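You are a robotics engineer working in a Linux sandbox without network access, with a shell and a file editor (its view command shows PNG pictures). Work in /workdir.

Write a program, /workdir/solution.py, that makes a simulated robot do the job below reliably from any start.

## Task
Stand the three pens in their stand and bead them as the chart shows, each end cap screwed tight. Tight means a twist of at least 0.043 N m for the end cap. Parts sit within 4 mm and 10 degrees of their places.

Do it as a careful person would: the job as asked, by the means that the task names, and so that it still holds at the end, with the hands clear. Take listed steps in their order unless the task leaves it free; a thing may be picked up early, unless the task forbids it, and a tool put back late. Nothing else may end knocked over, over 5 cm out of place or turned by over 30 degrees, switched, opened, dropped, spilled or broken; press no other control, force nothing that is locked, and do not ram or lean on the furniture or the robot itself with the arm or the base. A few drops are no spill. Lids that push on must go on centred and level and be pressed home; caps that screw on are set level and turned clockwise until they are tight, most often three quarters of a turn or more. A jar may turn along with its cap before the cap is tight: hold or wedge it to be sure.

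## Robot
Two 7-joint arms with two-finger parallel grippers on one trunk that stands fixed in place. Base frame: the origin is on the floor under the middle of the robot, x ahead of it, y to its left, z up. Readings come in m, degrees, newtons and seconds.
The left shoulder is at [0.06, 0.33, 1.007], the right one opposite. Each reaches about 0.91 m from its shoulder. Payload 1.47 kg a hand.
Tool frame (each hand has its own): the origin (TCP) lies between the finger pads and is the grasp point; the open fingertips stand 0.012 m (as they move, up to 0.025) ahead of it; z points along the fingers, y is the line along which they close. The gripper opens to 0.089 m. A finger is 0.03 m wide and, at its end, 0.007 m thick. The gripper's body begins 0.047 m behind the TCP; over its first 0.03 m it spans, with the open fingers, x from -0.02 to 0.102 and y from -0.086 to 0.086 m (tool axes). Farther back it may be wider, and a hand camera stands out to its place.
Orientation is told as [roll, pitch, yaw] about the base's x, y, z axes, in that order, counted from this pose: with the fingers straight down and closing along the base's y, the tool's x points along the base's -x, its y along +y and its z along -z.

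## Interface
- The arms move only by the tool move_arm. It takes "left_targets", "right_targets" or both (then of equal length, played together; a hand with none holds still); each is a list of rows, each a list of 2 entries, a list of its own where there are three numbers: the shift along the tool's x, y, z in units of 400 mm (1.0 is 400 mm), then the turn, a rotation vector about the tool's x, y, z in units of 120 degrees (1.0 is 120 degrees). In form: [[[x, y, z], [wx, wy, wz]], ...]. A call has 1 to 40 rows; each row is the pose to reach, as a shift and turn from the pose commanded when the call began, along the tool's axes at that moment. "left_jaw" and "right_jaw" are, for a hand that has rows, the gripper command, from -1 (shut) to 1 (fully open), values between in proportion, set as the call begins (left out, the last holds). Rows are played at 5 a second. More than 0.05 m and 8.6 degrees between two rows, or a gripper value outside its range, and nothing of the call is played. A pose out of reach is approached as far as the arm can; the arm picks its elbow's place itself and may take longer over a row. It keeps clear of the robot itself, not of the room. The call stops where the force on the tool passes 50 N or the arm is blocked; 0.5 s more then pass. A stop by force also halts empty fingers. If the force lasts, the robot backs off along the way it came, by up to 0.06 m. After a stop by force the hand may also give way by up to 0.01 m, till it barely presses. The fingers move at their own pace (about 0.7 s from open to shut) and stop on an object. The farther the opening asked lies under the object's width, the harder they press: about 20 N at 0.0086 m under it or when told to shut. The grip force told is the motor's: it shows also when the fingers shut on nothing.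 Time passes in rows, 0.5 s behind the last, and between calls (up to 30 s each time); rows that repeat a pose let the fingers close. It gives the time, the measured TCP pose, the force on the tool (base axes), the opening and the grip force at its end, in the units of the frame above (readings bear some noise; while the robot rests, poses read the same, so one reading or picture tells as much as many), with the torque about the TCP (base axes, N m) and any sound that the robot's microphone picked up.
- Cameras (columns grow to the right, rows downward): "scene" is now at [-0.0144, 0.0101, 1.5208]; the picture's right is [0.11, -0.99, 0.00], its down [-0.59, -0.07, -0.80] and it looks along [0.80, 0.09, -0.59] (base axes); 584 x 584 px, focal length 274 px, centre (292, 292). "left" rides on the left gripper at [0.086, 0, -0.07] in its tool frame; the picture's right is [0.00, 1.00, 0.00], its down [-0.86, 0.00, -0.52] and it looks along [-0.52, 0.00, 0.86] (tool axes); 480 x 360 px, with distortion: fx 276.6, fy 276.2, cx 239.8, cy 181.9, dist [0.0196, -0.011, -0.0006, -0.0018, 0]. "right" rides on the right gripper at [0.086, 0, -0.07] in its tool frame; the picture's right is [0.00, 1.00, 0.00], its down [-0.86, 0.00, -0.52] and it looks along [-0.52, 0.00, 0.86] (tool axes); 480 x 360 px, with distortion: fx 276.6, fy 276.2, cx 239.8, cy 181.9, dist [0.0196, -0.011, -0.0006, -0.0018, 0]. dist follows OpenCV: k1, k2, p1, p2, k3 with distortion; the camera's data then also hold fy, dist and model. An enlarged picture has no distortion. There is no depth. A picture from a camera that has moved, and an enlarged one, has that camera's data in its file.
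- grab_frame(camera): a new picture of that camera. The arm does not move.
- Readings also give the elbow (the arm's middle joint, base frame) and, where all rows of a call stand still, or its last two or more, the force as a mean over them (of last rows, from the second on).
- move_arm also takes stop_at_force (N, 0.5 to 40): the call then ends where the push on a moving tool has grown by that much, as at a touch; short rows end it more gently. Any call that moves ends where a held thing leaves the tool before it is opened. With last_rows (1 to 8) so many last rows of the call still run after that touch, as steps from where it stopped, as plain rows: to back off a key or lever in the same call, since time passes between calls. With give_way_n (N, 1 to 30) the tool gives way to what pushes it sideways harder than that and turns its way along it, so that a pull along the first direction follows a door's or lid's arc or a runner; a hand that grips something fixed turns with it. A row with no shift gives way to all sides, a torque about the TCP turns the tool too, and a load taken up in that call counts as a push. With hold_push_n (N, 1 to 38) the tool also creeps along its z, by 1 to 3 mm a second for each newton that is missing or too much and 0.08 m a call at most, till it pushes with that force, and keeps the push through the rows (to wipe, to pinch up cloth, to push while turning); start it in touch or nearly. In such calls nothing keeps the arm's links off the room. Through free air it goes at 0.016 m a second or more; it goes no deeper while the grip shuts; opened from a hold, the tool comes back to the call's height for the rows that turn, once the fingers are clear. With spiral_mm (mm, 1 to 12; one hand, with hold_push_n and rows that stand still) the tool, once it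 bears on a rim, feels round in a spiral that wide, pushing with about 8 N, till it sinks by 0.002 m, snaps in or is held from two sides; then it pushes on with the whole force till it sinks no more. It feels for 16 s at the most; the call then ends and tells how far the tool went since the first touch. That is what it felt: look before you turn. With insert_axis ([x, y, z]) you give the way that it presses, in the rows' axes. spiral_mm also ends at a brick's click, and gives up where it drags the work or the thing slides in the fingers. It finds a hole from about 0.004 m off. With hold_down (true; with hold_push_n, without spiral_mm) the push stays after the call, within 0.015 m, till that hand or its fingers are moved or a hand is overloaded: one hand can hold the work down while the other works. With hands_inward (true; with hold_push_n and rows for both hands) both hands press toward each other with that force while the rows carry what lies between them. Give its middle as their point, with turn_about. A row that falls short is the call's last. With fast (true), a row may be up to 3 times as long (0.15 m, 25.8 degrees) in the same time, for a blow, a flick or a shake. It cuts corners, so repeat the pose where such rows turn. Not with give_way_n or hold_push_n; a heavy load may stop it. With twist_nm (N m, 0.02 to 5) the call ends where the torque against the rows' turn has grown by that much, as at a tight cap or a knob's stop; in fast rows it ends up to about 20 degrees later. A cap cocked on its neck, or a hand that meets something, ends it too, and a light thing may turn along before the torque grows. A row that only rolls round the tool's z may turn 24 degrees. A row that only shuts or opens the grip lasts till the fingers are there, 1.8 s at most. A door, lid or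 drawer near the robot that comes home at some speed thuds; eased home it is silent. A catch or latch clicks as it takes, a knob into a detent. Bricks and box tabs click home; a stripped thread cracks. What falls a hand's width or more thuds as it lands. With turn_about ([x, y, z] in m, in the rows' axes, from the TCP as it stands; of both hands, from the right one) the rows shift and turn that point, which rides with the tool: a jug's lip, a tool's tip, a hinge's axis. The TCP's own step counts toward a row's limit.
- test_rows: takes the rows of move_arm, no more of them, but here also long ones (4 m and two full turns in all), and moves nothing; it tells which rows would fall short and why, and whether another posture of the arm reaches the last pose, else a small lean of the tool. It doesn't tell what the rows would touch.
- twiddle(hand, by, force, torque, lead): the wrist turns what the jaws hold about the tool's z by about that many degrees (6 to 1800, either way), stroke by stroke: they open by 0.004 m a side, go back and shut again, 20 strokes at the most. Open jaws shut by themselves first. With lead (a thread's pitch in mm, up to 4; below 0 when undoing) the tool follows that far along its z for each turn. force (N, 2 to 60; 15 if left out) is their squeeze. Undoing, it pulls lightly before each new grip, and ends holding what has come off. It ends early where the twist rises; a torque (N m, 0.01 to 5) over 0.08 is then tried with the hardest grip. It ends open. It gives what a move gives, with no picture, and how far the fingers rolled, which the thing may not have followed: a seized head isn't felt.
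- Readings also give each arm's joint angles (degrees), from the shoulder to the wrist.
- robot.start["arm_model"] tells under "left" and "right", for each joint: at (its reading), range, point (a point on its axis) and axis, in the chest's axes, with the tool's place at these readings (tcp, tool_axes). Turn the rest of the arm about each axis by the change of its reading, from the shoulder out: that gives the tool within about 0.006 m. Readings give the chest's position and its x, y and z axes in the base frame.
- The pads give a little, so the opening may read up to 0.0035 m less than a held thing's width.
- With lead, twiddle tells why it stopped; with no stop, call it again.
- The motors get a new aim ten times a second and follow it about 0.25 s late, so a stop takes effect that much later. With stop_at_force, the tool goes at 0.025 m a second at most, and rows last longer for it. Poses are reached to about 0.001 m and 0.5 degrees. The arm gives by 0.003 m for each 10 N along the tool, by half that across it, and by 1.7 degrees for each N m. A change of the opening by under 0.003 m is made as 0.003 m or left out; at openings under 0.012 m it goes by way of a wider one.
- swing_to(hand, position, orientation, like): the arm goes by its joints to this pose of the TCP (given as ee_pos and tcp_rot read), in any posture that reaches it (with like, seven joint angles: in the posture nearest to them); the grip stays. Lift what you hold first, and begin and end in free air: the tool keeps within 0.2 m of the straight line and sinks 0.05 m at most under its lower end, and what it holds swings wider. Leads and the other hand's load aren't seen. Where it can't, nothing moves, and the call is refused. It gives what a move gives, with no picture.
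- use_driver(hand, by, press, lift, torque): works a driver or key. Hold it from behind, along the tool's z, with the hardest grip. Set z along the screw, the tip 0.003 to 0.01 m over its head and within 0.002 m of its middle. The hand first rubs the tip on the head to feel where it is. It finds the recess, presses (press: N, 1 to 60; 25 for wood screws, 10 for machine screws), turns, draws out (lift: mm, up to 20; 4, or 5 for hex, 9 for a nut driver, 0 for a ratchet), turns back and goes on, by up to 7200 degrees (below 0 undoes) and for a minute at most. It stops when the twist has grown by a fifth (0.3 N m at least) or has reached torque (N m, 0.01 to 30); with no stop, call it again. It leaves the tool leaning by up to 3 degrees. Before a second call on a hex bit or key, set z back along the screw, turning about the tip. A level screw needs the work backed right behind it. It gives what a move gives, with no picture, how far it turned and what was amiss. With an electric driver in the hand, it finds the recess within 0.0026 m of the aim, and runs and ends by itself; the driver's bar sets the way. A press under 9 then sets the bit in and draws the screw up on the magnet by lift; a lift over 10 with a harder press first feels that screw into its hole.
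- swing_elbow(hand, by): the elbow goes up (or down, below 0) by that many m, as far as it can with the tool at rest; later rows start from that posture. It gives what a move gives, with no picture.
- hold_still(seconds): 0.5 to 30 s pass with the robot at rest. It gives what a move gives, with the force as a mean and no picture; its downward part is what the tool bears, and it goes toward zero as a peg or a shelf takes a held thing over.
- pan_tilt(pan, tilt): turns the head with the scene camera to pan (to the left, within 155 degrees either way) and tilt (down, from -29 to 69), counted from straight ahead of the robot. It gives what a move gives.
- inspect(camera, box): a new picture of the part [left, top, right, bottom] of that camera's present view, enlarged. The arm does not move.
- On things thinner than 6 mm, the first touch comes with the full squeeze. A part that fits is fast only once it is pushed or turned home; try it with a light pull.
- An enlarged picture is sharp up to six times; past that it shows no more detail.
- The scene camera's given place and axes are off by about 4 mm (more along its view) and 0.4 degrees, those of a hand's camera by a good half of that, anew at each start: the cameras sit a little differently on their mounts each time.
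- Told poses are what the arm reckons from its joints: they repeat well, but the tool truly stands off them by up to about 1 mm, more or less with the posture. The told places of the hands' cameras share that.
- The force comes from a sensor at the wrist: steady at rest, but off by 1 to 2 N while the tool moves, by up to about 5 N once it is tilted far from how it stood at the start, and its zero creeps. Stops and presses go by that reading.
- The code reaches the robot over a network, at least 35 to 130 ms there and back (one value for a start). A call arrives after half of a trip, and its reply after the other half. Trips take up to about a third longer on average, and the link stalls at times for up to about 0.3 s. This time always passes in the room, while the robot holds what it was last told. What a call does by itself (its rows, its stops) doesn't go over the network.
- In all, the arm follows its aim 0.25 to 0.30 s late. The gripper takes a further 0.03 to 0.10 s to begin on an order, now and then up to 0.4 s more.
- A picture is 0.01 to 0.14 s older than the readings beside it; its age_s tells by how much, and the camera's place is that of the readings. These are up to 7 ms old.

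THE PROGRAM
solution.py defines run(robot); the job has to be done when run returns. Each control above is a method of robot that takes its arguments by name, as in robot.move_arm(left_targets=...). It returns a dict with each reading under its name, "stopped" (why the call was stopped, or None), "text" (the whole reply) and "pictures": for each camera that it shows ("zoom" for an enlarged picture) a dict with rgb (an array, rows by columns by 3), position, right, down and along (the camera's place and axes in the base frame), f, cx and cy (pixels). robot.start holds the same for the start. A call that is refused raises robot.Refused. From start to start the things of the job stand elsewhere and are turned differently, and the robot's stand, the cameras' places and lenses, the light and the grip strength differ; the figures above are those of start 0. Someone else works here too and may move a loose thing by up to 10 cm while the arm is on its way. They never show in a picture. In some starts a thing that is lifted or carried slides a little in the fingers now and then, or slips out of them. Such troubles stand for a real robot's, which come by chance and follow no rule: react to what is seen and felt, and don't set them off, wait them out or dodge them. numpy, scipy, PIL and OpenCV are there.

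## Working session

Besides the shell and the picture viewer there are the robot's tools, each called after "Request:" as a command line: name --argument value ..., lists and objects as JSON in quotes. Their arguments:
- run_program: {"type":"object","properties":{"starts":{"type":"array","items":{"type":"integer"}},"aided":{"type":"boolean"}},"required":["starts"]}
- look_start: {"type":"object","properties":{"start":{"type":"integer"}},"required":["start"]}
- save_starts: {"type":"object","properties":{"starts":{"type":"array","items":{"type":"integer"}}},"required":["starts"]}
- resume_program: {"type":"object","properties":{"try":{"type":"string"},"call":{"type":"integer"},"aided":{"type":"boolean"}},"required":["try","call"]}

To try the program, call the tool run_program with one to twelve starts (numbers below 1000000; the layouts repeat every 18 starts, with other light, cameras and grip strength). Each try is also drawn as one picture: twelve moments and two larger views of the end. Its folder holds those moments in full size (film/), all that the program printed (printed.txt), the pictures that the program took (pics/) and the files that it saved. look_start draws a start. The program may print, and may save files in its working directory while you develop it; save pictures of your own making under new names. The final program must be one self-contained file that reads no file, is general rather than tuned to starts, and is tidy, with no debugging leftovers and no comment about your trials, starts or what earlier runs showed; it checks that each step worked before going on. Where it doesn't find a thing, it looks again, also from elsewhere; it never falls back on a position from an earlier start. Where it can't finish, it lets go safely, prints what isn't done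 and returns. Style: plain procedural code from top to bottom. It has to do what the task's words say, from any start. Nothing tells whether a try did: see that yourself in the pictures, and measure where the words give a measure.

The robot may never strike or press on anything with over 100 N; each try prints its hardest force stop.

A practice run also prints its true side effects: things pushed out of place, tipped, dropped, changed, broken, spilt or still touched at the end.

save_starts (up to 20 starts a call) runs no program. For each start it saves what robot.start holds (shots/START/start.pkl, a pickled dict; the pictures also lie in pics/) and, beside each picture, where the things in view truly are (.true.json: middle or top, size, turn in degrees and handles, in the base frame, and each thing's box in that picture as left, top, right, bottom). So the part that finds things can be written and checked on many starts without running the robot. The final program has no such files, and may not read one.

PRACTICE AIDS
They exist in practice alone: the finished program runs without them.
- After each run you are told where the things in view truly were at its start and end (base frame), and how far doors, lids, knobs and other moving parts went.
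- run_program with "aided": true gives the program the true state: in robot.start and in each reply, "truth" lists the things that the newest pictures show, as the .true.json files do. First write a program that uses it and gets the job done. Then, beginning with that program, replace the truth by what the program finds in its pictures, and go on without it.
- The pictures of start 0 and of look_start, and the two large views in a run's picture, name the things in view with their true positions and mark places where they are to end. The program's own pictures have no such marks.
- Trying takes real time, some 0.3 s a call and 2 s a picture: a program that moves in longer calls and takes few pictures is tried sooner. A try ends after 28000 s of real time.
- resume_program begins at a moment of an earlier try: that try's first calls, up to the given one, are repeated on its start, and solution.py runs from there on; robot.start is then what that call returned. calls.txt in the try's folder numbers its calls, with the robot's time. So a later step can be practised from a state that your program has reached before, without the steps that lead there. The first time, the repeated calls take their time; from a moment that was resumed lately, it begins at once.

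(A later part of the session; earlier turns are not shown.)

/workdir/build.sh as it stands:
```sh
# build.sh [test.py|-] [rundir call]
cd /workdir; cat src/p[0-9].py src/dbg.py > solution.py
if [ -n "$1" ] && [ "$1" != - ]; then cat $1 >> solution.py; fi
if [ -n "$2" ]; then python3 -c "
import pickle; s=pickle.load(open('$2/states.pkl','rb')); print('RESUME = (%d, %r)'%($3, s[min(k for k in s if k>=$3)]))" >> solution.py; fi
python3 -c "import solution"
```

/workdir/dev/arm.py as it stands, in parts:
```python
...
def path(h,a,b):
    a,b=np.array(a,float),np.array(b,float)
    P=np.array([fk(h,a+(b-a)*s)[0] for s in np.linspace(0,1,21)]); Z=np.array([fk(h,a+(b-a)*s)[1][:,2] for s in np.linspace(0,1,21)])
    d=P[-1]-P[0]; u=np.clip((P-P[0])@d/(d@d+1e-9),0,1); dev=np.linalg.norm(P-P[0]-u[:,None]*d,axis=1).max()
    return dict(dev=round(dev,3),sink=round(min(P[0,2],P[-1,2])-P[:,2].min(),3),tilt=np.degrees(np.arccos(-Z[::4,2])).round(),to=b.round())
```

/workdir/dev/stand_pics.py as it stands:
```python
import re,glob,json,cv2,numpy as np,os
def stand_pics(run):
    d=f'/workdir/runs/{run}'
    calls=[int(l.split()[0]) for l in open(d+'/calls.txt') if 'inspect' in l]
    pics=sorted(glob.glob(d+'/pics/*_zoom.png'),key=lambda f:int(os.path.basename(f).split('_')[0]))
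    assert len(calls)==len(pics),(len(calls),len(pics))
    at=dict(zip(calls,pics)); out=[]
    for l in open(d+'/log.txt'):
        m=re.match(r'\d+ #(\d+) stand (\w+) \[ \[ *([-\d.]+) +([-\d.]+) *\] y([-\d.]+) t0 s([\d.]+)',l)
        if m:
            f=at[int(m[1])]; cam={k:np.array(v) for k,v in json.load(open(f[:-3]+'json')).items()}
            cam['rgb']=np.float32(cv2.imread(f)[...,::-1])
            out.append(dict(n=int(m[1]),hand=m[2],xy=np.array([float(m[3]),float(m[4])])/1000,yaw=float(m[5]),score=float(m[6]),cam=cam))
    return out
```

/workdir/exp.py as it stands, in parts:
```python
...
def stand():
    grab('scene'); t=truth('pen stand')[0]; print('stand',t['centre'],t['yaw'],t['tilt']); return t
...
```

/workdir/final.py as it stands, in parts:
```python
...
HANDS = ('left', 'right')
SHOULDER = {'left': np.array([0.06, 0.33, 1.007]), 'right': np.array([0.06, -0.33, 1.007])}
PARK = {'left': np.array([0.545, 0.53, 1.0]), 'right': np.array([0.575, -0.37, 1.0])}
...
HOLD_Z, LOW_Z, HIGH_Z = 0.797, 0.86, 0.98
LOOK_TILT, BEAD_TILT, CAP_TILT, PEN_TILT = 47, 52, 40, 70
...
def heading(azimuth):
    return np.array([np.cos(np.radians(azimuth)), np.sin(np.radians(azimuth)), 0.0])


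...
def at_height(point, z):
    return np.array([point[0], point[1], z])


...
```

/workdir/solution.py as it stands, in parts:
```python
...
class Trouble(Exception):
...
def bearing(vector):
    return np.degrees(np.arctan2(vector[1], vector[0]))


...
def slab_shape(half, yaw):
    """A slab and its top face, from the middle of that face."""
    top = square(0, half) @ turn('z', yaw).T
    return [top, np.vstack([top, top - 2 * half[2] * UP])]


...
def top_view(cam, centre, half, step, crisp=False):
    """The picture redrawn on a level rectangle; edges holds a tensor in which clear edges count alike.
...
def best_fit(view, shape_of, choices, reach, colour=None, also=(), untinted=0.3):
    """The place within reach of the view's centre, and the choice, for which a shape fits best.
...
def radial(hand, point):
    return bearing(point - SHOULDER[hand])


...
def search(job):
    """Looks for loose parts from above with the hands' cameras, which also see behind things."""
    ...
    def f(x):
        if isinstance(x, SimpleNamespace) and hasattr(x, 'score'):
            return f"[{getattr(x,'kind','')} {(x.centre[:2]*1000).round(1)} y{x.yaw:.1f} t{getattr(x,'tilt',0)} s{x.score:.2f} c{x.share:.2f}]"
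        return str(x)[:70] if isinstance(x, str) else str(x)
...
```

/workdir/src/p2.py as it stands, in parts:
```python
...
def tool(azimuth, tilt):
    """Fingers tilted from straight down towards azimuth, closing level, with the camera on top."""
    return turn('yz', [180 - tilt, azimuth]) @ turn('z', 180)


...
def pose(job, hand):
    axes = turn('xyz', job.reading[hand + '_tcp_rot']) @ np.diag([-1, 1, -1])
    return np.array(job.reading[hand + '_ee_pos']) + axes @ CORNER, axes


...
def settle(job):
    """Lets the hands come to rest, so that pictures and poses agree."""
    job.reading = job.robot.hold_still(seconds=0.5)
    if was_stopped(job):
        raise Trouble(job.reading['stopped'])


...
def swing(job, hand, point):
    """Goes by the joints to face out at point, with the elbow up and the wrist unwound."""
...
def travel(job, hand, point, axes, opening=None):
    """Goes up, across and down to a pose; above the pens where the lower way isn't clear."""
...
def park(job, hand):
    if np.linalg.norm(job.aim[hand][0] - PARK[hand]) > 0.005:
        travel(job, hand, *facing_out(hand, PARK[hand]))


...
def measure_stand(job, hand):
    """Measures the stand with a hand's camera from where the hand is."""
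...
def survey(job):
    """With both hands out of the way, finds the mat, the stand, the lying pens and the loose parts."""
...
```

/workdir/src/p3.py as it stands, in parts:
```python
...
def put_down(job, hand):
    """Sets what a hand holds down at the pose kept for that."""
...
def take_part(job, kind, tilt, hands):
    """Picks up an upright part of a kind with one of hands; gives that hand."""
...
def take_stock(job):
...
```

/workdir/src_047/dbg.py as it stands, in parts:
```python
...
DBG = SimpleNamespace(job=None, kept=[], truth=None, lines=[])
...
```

View /workdir/pics/m.png

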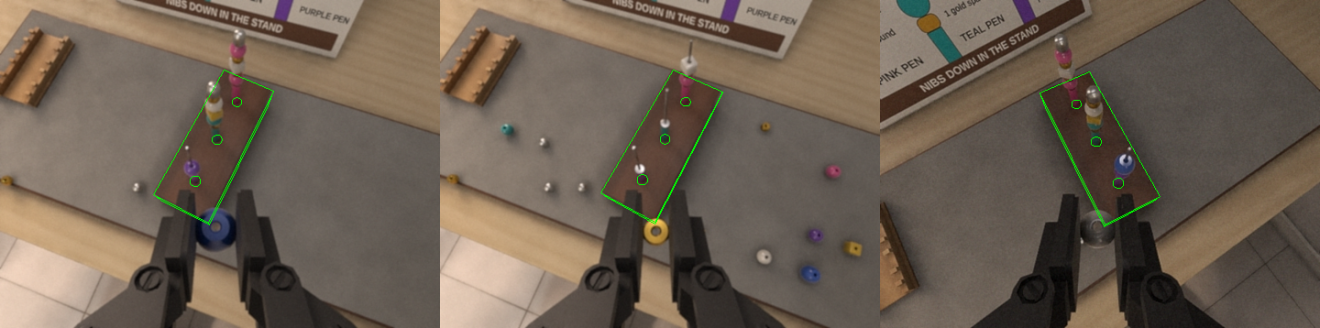

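```bash
cd /workdir; cat > dev/t_standfit.py <<'EOF'
exec(open('dev/stand_pics.py').read())
import sys; sys.path.insert(0,'/workdir')
import solution as S
def fit(e,crisp,shape,step=0.0007):
    c=np.r_[e['xy'],S.STAND_Z]
    return S.best_fit(S.top_view(e['cam'],c,0.14,step,crisp),shape,e['yaw']+np.arange(-2,2.1,0.5),0.012)
slab=lambda yaw:S.slab_shape(S.STAND_HALF,yaw)
top=lambda yaw:S.slab_shape(S.STAND_HALF,yaw)[:1]
for run,lo,hi in (('047_start135',250,1000),('047_start171',250,900),('047_start134',150,700)):
    es=[e for e in stand_pics(run) if lo<e['n']<hi]
    for name,crisp,shape in (('now',False,S.stand_shape),('crisp',True,S.stand_shape),('crisp slab',True,slab),('crisp top',True,top)):
        fs=[fit(e,crisp,shape) for e in es]
        xy=np.array([f.centre[:2] for f in fs])*1000; sc=[f.score for f in fs]
        r=np.array([e['hand']=='right' for e in es])
        print(run,name,'score %.2f-%.2f'%(min(sc),max(sc)),'right',xy[r].mean(0).round(1),xy[r].std(0).round(1),'left',xy[~r].mean(0).round(1),xy[~r].std(0).round(1))
        if run.endswith('135') and name in('now','crisp'): print(xy[r][:,1].round().astype(int).tolist())
EOF
time python3 dev/t_standfit.py
```

```text
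047_start135 now score 0.38-0.46 right [721.7 -88. ] [1.4 3.1] left [723.5 -89.7] [1.1 0.8]
[-83, -83, -93, -89, -88, -92, -88, -86, -90, -90, -85, -86, -91]
047_start135 crisp score 0.38-0.50 right [721.8 -88.1] [1.3 3.3] left [724.4 -90.4] [0.9 0.8]
[-83, -83, -94, -89, -88, -92, -88, -86, -90, -90, -86, -86, -92]
047_start135 crisp slab score 0.38-0.51 right [721.7 -88.1] [1.3 3.2] left [724.2 -90.4] [1.1 0.8]
047_start135 crisp top score 0.39-0.49 right [721.2 -87.9] [1.2 3.1] left [725.1 -90. ] [2.4 1.1]
047_start171 now score 0.46-0.50 right [726.2 -92.8] [0.9 1.3] left [726.5 -89.5] [0.5 0.1]
047_start171 crisp score 0.55-0.62 right [726.4 -91.9] [1.  2.1] left [727.2 -89.5] [1.5 0.1]
047_start171 crisp slab score 0.56-0.64 right [726.6 -91.2] [1.1 1.8] left [727.2 -89.7] [1.5 0.3]
047_start171 crisp top score 0.61-0.68 right [725.8 -93.2] [0.7 1.3] left [728.1 -89.5] [0.3 0.1]
047_start134 now score 0.47-0.56 right [798.4 -17.4] [0.3 0.5] left [795.6 -21.1] [0.2 0.4]
047_start134 crisp score 0.56-0.66 right [797.7 -14.2] [1.2 0.8] left [794.4 -22.5] [0.2 0.4]
047_start134 crisp slab score 0.59-0.69 right [798. -14.] [1.2 0.6] left [794.4 -20.7] [0.2 1.9]
047_start134 crisp top score 0.62-0.74 right [796.5 -14. ] [0.1 0.8] left [794.  -19.5] [0.2 0.2]
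real	0m56.677s
user	0m49.086s
sys	0m0.717s
```

```bash
cd /workdir; python3 - <<'EOF'
exec(open('dev/stand_pics.py').read())
import solution as S
mv={}
for l in open('runs/047_start135/moves.txt'): mv[int(l.split()[0][1:])]=l
for e in stand_pics('047_start135'):
    if e['hand']=='right' and 250<e['n']<1000:
        c=e['cam']; r=c['right']; p=c['position']
        k=max(n for n in mv if n<e['n'])
        print(e['n'],round(e['xy'][1]*1000),'roll %.2f az %.2f age %.2f'%(np.degrees(np.arcsin(r[2])),S.bearing(r)+90-S.radial('right',p),c['age_s']),re.search(r'q\[.*?\]',mv[k])[0],re.search(r'F\[.*?\]',mv[k])[0])
EOF
```

```text
265 -86 roll -0.23 az 0.03 age 0.07 q[ 17  -4   4 138   4  -1  -3] F[-2.3, 0.6, 0.3]
296 -86 roll -0.19 az 0.01 age 0.09 q[ 11  -4  10 138   6  -1  -5] F[-2.0, 1.8, 0.4]
327 -96 roll 0.04 az 0.07 age 0.07 q[ 21  -4  -1 138   1  -1  -1] F[-0.3, -2.2, 0.3]
358 -92 roll 0.17 az -0.00 age 0.09 q[ 15  -4   4 138   2  -1  -1] F[-1.3, -0.2, 0.3]
537 -90 roll 0.10 az -0.07 age 0.08 q[ 17  -4   3 137   0  -1   0] F[-1.5, -0.4, 0.4]
603 -94 roll -0.08 az 0.02 age 0.09 q[ 13  -4   7 138   4  -1  -4] F[-1.0, -2.0, 0.4]
634 -90 roll -0.01 az -0.03 age 0.07 q[ 14  -4   7 138   4  -1  -4] F[-1.6, -0.3, 0.4]
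665 -88 roll -0.15 az -0.02 age 0.06 q[ 18  -4   2 138   1  -1  -1] F[-1.0, -1.8, 0.4]
830 -92 roll 0.01 az -0.02 age 0.09 q[ 16  -4   4 138   1  -1   0] F[-0.7, -2.5, 0.5]
859 -93 roll 0.11 az -0.12 age 0.06 q[ 14  -4   6 138   3  -1  -2] F[-0.8, -2.1, 0.0]
891 -88 roll 0.01 az -0.11 age 0.08 q[ 13  -4   7 138   3  -1  -2] F[-1.5, -0.1, 0.5]
923 -89 roll 0.11 az -0.02 age 0.07 q[ 11  -4   9 138   4  -1  -3] F[-2.1, 1.6, 0.3]
955 -94 roll -0.04 az -0.10 age 0.08 q[ 11  -4   9 138   4  -1  -4] F[-0.8, -2.4, 0.0]
```

```bash
cd /workdir; cat > dev/t_ring.py <<'EOF'

def TEST(job):
    for hand in HANDS: swing(job, hand, PARK[hand])
    hand = 'right'
    for radius, z, tilt, off in ((0.57, 0.98, 47, 0), (0.57, 0.98, 47, 0), (0.61, 0.98, 47, 0), (0.65, 0.98, 47, 0), (0.57, 0.95, 52, 0), (0.58, 0.95, 52, 15), (0.50, 0.98, 47, 0), (0.55, 0.80, 47, 0)):
        travel(job, hand, np.array([0.68, -0.35, 0.86]), tool(0, 47))
        point = at_height(SHOULDER[hand] + radius * heading(20), z)
        travel(job, hand, point, tool(20 + off, tilt))
        o = [pose(job, hand)[0]]
        for _ in range(8):
            job.reading = job.robot.hold_still(seconds=0.5); o.append(pose(job, hand)[0])
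        print(radius, z, tilt, off, np.round(job.reading['right_joint angles']).astype(int), (np.linalg.norm(np.diff(o, axis=0), axis=1) * 1000).round(1))
EOF
sh build.sh dev/t_ring.py
```

```text
(no output)
```

Request:
run_program --starts '[135]'

```text
start 135: the program ran to its end; ended at 160 s after 126 calls; force stops 0; side effects: none; picture: runs/048_start135/film.png
truly, at the start (base frame, m): pen stand middle [0.803, -0.124, 0.771], turned 173.0 degrees; pink pen middle [0.753, 0.212, 0.771], turned 0.0 degrees; pink round bead middle [0.772, -0.34, 0.758], turned -91.0 degrees; gold spacer bead middle [0.568, 0.181, 0.754], turned -127.0 degrees; white cube bead middle [0.621, -0.383, 0.757], turned -90.0 degrees; gold spacer bead middle [0.623, -0.183, 0.754], turned -130.0 degrees; pink round bead middle [0.576, 0.363, 0.748], turned 72.0 degrees; teal pen middle [0.797, 0.212, 0.771], turned 0.0 degrees; gold spacer bead middle [0.75, -0.224, 0.754], turned -40.0 degrees; teal round bead middle [0.664, 0.142, 0.758], turned -153.0 degrees; yellow cube bead middle [0.673, -0.383, 0.757], turned -90.0 degrees; white round bead middle [0.621, -0.273, 0.758], turned -59.0 degrees; gold spacer bead middle [0.75, -0.276, 0.754], turned 35.0 degrees; purple pen middle [0.709, 0.212, 0.771], turned 0.0 degrees; purple round bead middle [0.673, -0.333, 0.758], turned -90.0 degrees; blue barrel bead middle [0.621, -0.333, 0.762], turned -90.0 degrees
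truly, at the end (base frame, m): pen stand middle [0.803, -0.124, 0.771], turned 173.0 degrees; pink pen middle [0.753, 0.212, 0.771], turned 0.0 degrees; pink round bead middle [0.772, -0.34, 0.758], turned -91.0 degrees; gold spacer bead middle [0.568, 0.181, 0.754], turned -127.0 degrees; white cube bead middle [0.621, -0.383, 0.757], turned -90.0 degrees; gold spacer bead middle [0.623, -0.183, 0.754], turned -130.0 degrees; pink round bead middle [0.576, 0.363, 0.748], turned 72.0 degrees; teal pen middle [0.797, 0.212, 0.771], turned 0.0 degrees; gold spacer bead middle [0.75, -0.224, 0.754], turned -40.0 degrees; teal round bead middle [0.664, 0.142, 0.758], turned -153.0 degrees; yellow cube bead middle [0.673, -0.383, 0.757], turned -90.0 degrees; white round bead middle [0.621, -0.273, 0.758], turned -59.0 degrees; gold spacer bead middle [0.75, -0.276, 0.754], turned 35.0 degrees; purple pen middle [0.709, 0.212, 0.771], turned 0.0 degrees; purple round bead middle [0.673, -0.333, 0.758], turned -90.0 degrees; blue barrel bead middle [0.621, -0.333, 0.762], turned -90.0 degrees
0.57 0.98 47 0 [ 16  -4   5 138   3  -1  -2] [0.1 0.1 0.1 0.1 0.  0.1 0.1 0.1]
0.57 0.98 47 0 [ 14  -4   6 138   4  -1  -3] [0. 0. 0. 0. 0. 0. 0. 0.]
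0.61 0.98 47 0 [ 18   3   2 130   0   0   0] [0.  0.  0.  0.1 0.1 0.1 0.1 0.1]
0.65 0.98 47 0 [ 17  10   3 122  -2   2   2] [0.1 0.1 0.1 0.  0.1 0.1 0.1 0.1]
0.57 0.95 52 0 [ 16   0   4 144   0 -15   0] [0. 0. 0. 0. 0. 0. 0. 0.]
0.58 0.95 52 15 [ 50  11 -49 128 -78 -30  62] [0.  0.1 0.1 0.  0.  0.  0.  0.1]
0.5 0.98 47 0 [ 18 -18   2 152   4  -1  -3] [0. 0. 0. 0. 0. 0. 0. 0.]
0.55 0.8 47 0 [ 20  22   1 145   1 -34  -1] [0. 0. 0. 0. 0. 0. 0. 0.]
done -0.3449 [(0, False), (0, False), (0, False)]
```

```bash
cd /workdir; cat > dev/t_ring.py <<'EOF'

def TEST(job):
    take_stock(job); survey(job)
    hand = take_part(job, 'blue barrel', BEAD_TILT, ['right'])
    start = job.aim[hand]
    for radius in (0.57, 0.57, 0.57, 0.63, 0.63):
        point = at_height(SHOULDER[hand] + radius * heading(20), HIGH_Z)
        travel(job, hand, point, tool(20, 47))
        o = []
        for _ in range(4):
            measure_stand(job, hand); o.append((round(job.stand.centre[1] * 1000), round(pose(job, hand)[0][1] * 1000, 1), job.reading['right_contact_force'][1]))
            settle(job)
        print(radius, DBG.moves[-1].split('F')[1], str(o).replace('np.float64', ''))
        travel(job, hand, *start)
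    put_down(job, hand); park(job, hand)
EOF
sh build.sh dev/t_ring.py
```

```text
(no output)
```

Request:
run_program --starts '[135]'

```text
start 135: the program ran to its end; ended at 179 s after 143 calls; force stops 0; side effects: none; picture: runs/049_start135/film.png
truly, at the start (base frame, m): pen stand middle [0.803, -0.124, 0.771], turned 173.0 degrees; pink pen middle [0.753, 0.212, 0.771], turned 0.0 degrees; pink round bead middle [0.772, -0.34, 0.758], turned -91.0 degrees; gold spacer bead middle [0.568, 0.181, 0.754], turned -127.0 degrees; white cube bead middle [0.621, -0.383, 0.757], turned -90.0 degrees; gold spacer bead middle [0.623, -0.183, 0.754], turned -130.0 degrees; pink round bead middle [0.576, 0.363, 0.748], turned 72.0 degrees; teal pen middle [0.797, 0.212, 0.771], turned 0.0 degrees; gold spacer bead middle [0.75, -0.224, 0.754], turned -40.0 degrees; teal round bead middle [0.664, 0.142, 0.758], turned -153.0 degrees; yellow cube bead middle [0.673, -0.383, 0.757], turned -90.0 degrees; white round bead middle [0.621, -0.273, 0.758], turned -59.0 degrees; gold spacer bead middle [0.75, -0.276, 0.754], turned 35.0 degrees; purple pen middle [0.709, 0.212, 0.771], turned 0.0 degrees; purple round bead middle [0.673, -0.333, 0.758], turned -90.0 degrees; blue barrel bead middle [0.621, -0.333, 0.762], turned -90.0 degrees
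truly, at the end (base frame, m): pen stand middle [0.803, -0.124, 0.771], turned 173.0 degrees; pink pen middle [0.753, 0.212, 0.771], turned 0.0 degrees; pink round bead middle [0.772, -0.34, 0.758], turned -91.0 degrees; gold spacer bead middle [0.568, 0.181, 0.754], turned -127.0 degrees; white cube bead middle [0.621, -0.383, 0.757], turned -90.0 degrees; gold spacer bead middle [0.623, -0.183, 0.754], turned -130.0 degrees; pink round bead middle [0.576, 0.363, 0.748], turned 72.0 degrees; teal pen middle [0.797, 0.212, 0.771], turned 0.0 degrees; gold spacer bead middle [0.75, -0.224, 0.754], turned -40.0 degrees; teal round bead middle [0.664, 0.142, 0.758], turned -153.0 degrees; yellow cube bead middle [0.673, -0.383, 0.757], turned -90.0 degrees; white round bead middle [0.621, -0.273, 0.758], turned -59.0 degrees; gold spacer bead middle [0.75, -0.276, 0.754], turned 35.0 degrees; purple pen middle [0.709, 0.212, 0.771], turned 0.0 degrees; purple round bead middle [0.673, -0.333, 0.758], turned -90.0 degrees; blue barrel bead middle [0.621, -0.334, 0.762], turned -90.0 degrees
0.57 [-1.8, 0.0, 0.0] w0.0203 [(-120, (-136.0), -1.4), (-124, (-132.8), 1.0), (-121, (-135.4), -1.0), (-122, (-134.3), -0.3)]
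0.57 [-1.3, 0.2, 0.1] w0.0203 [(-122, (-135.4), 0.0), (-122, (-135.6), -0.2), (-122, (-135.6), -0.1), (-122, (-135.6), -0.2)]
0.57 [-1.7, 1.9, 0.7] w0.0203 [(-119, (-136.0), 0.2), (-127, (-136.4), -0.2), (-117, (-137.0), -1.7), (-125, (-136.3), -0.6)]
0.63 [-1.2, -0.3, 0.5] w0.0203 [(-123, (-114.7), -0.3), (-123, (-114.7), -0.3), (-123, (-114.7), -0.3), (-123, (-114.7), -0.3)]
0.63 [-1.3, -0.4, 0.3] w0.0203 [(-123, (-114.8), -0.3), (-123, (-114.8), -0.2), (-123, (-114.8), -0.3), (-123, (-114.8), -0.2)]
done -0.3331 [(0, False), (0, False), (0, False)]
```

```bash
cd /workdir && ls && cat build.sh && wc -l src/*.py && cat dev/ed.py
```

```text
build.sh
collect1.py
dev
exp.py
final.py
kin.py
lib0.py
lib1.py
mont.py
ortho.py
pics
runs
shots
solution.py
src
src_030
src_033
src_038
src_042
src_047
src_old
start0
tab.py
# build.sh [test.py|-] [rundir call]
cd /workdir; cat src/p[0-9].py src/dbg.py > solution.py
if [ -n "$1" ] && [ "$1" != - ]; then cat $1 >> solution.py; fi
if [ -n "$2" ]; then python3 -c "
import pickle; s=pickle.load(open('$2/states.pkl','rb')); print('RESUME = (%d, %r)'%($3, s[min(k for k in s if k>=$3)]))" >> solution.py; fi
python3 -c "import solution"
   50 src/dbg.py
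  226 src/p1.py
  555 src/p2.py
  670 src/p3.py
 1501 total
import re,sys
def sub(f,a,b,n=1):
    s=open('/workdir/src/'+f).read()
    assert s.count(a)>=1, (f,a[:60])
    assert n==0 or s.count(a)==n, (f,a[:60],s.count(a))
    open('/workdir/src/'+f,'w').write(s.replace(a,b))
def func(f,name,new):
    s=open('/workdir/src/'+f).read()
    m=re.search(r'^def '+name+r'\(.*?(?=^\n\n(?:def|#|@|[A-Z])|\Z)',s,re.S|re.M)
    assert m,(f,name)
    end=m.end()
    if not new.strip(): end+=2
    open('/workdir/src/'+f,'w').write(s[:m.start()]+(new.strip('\n')+'\n' if new.strip() else '')+s[end:])
```

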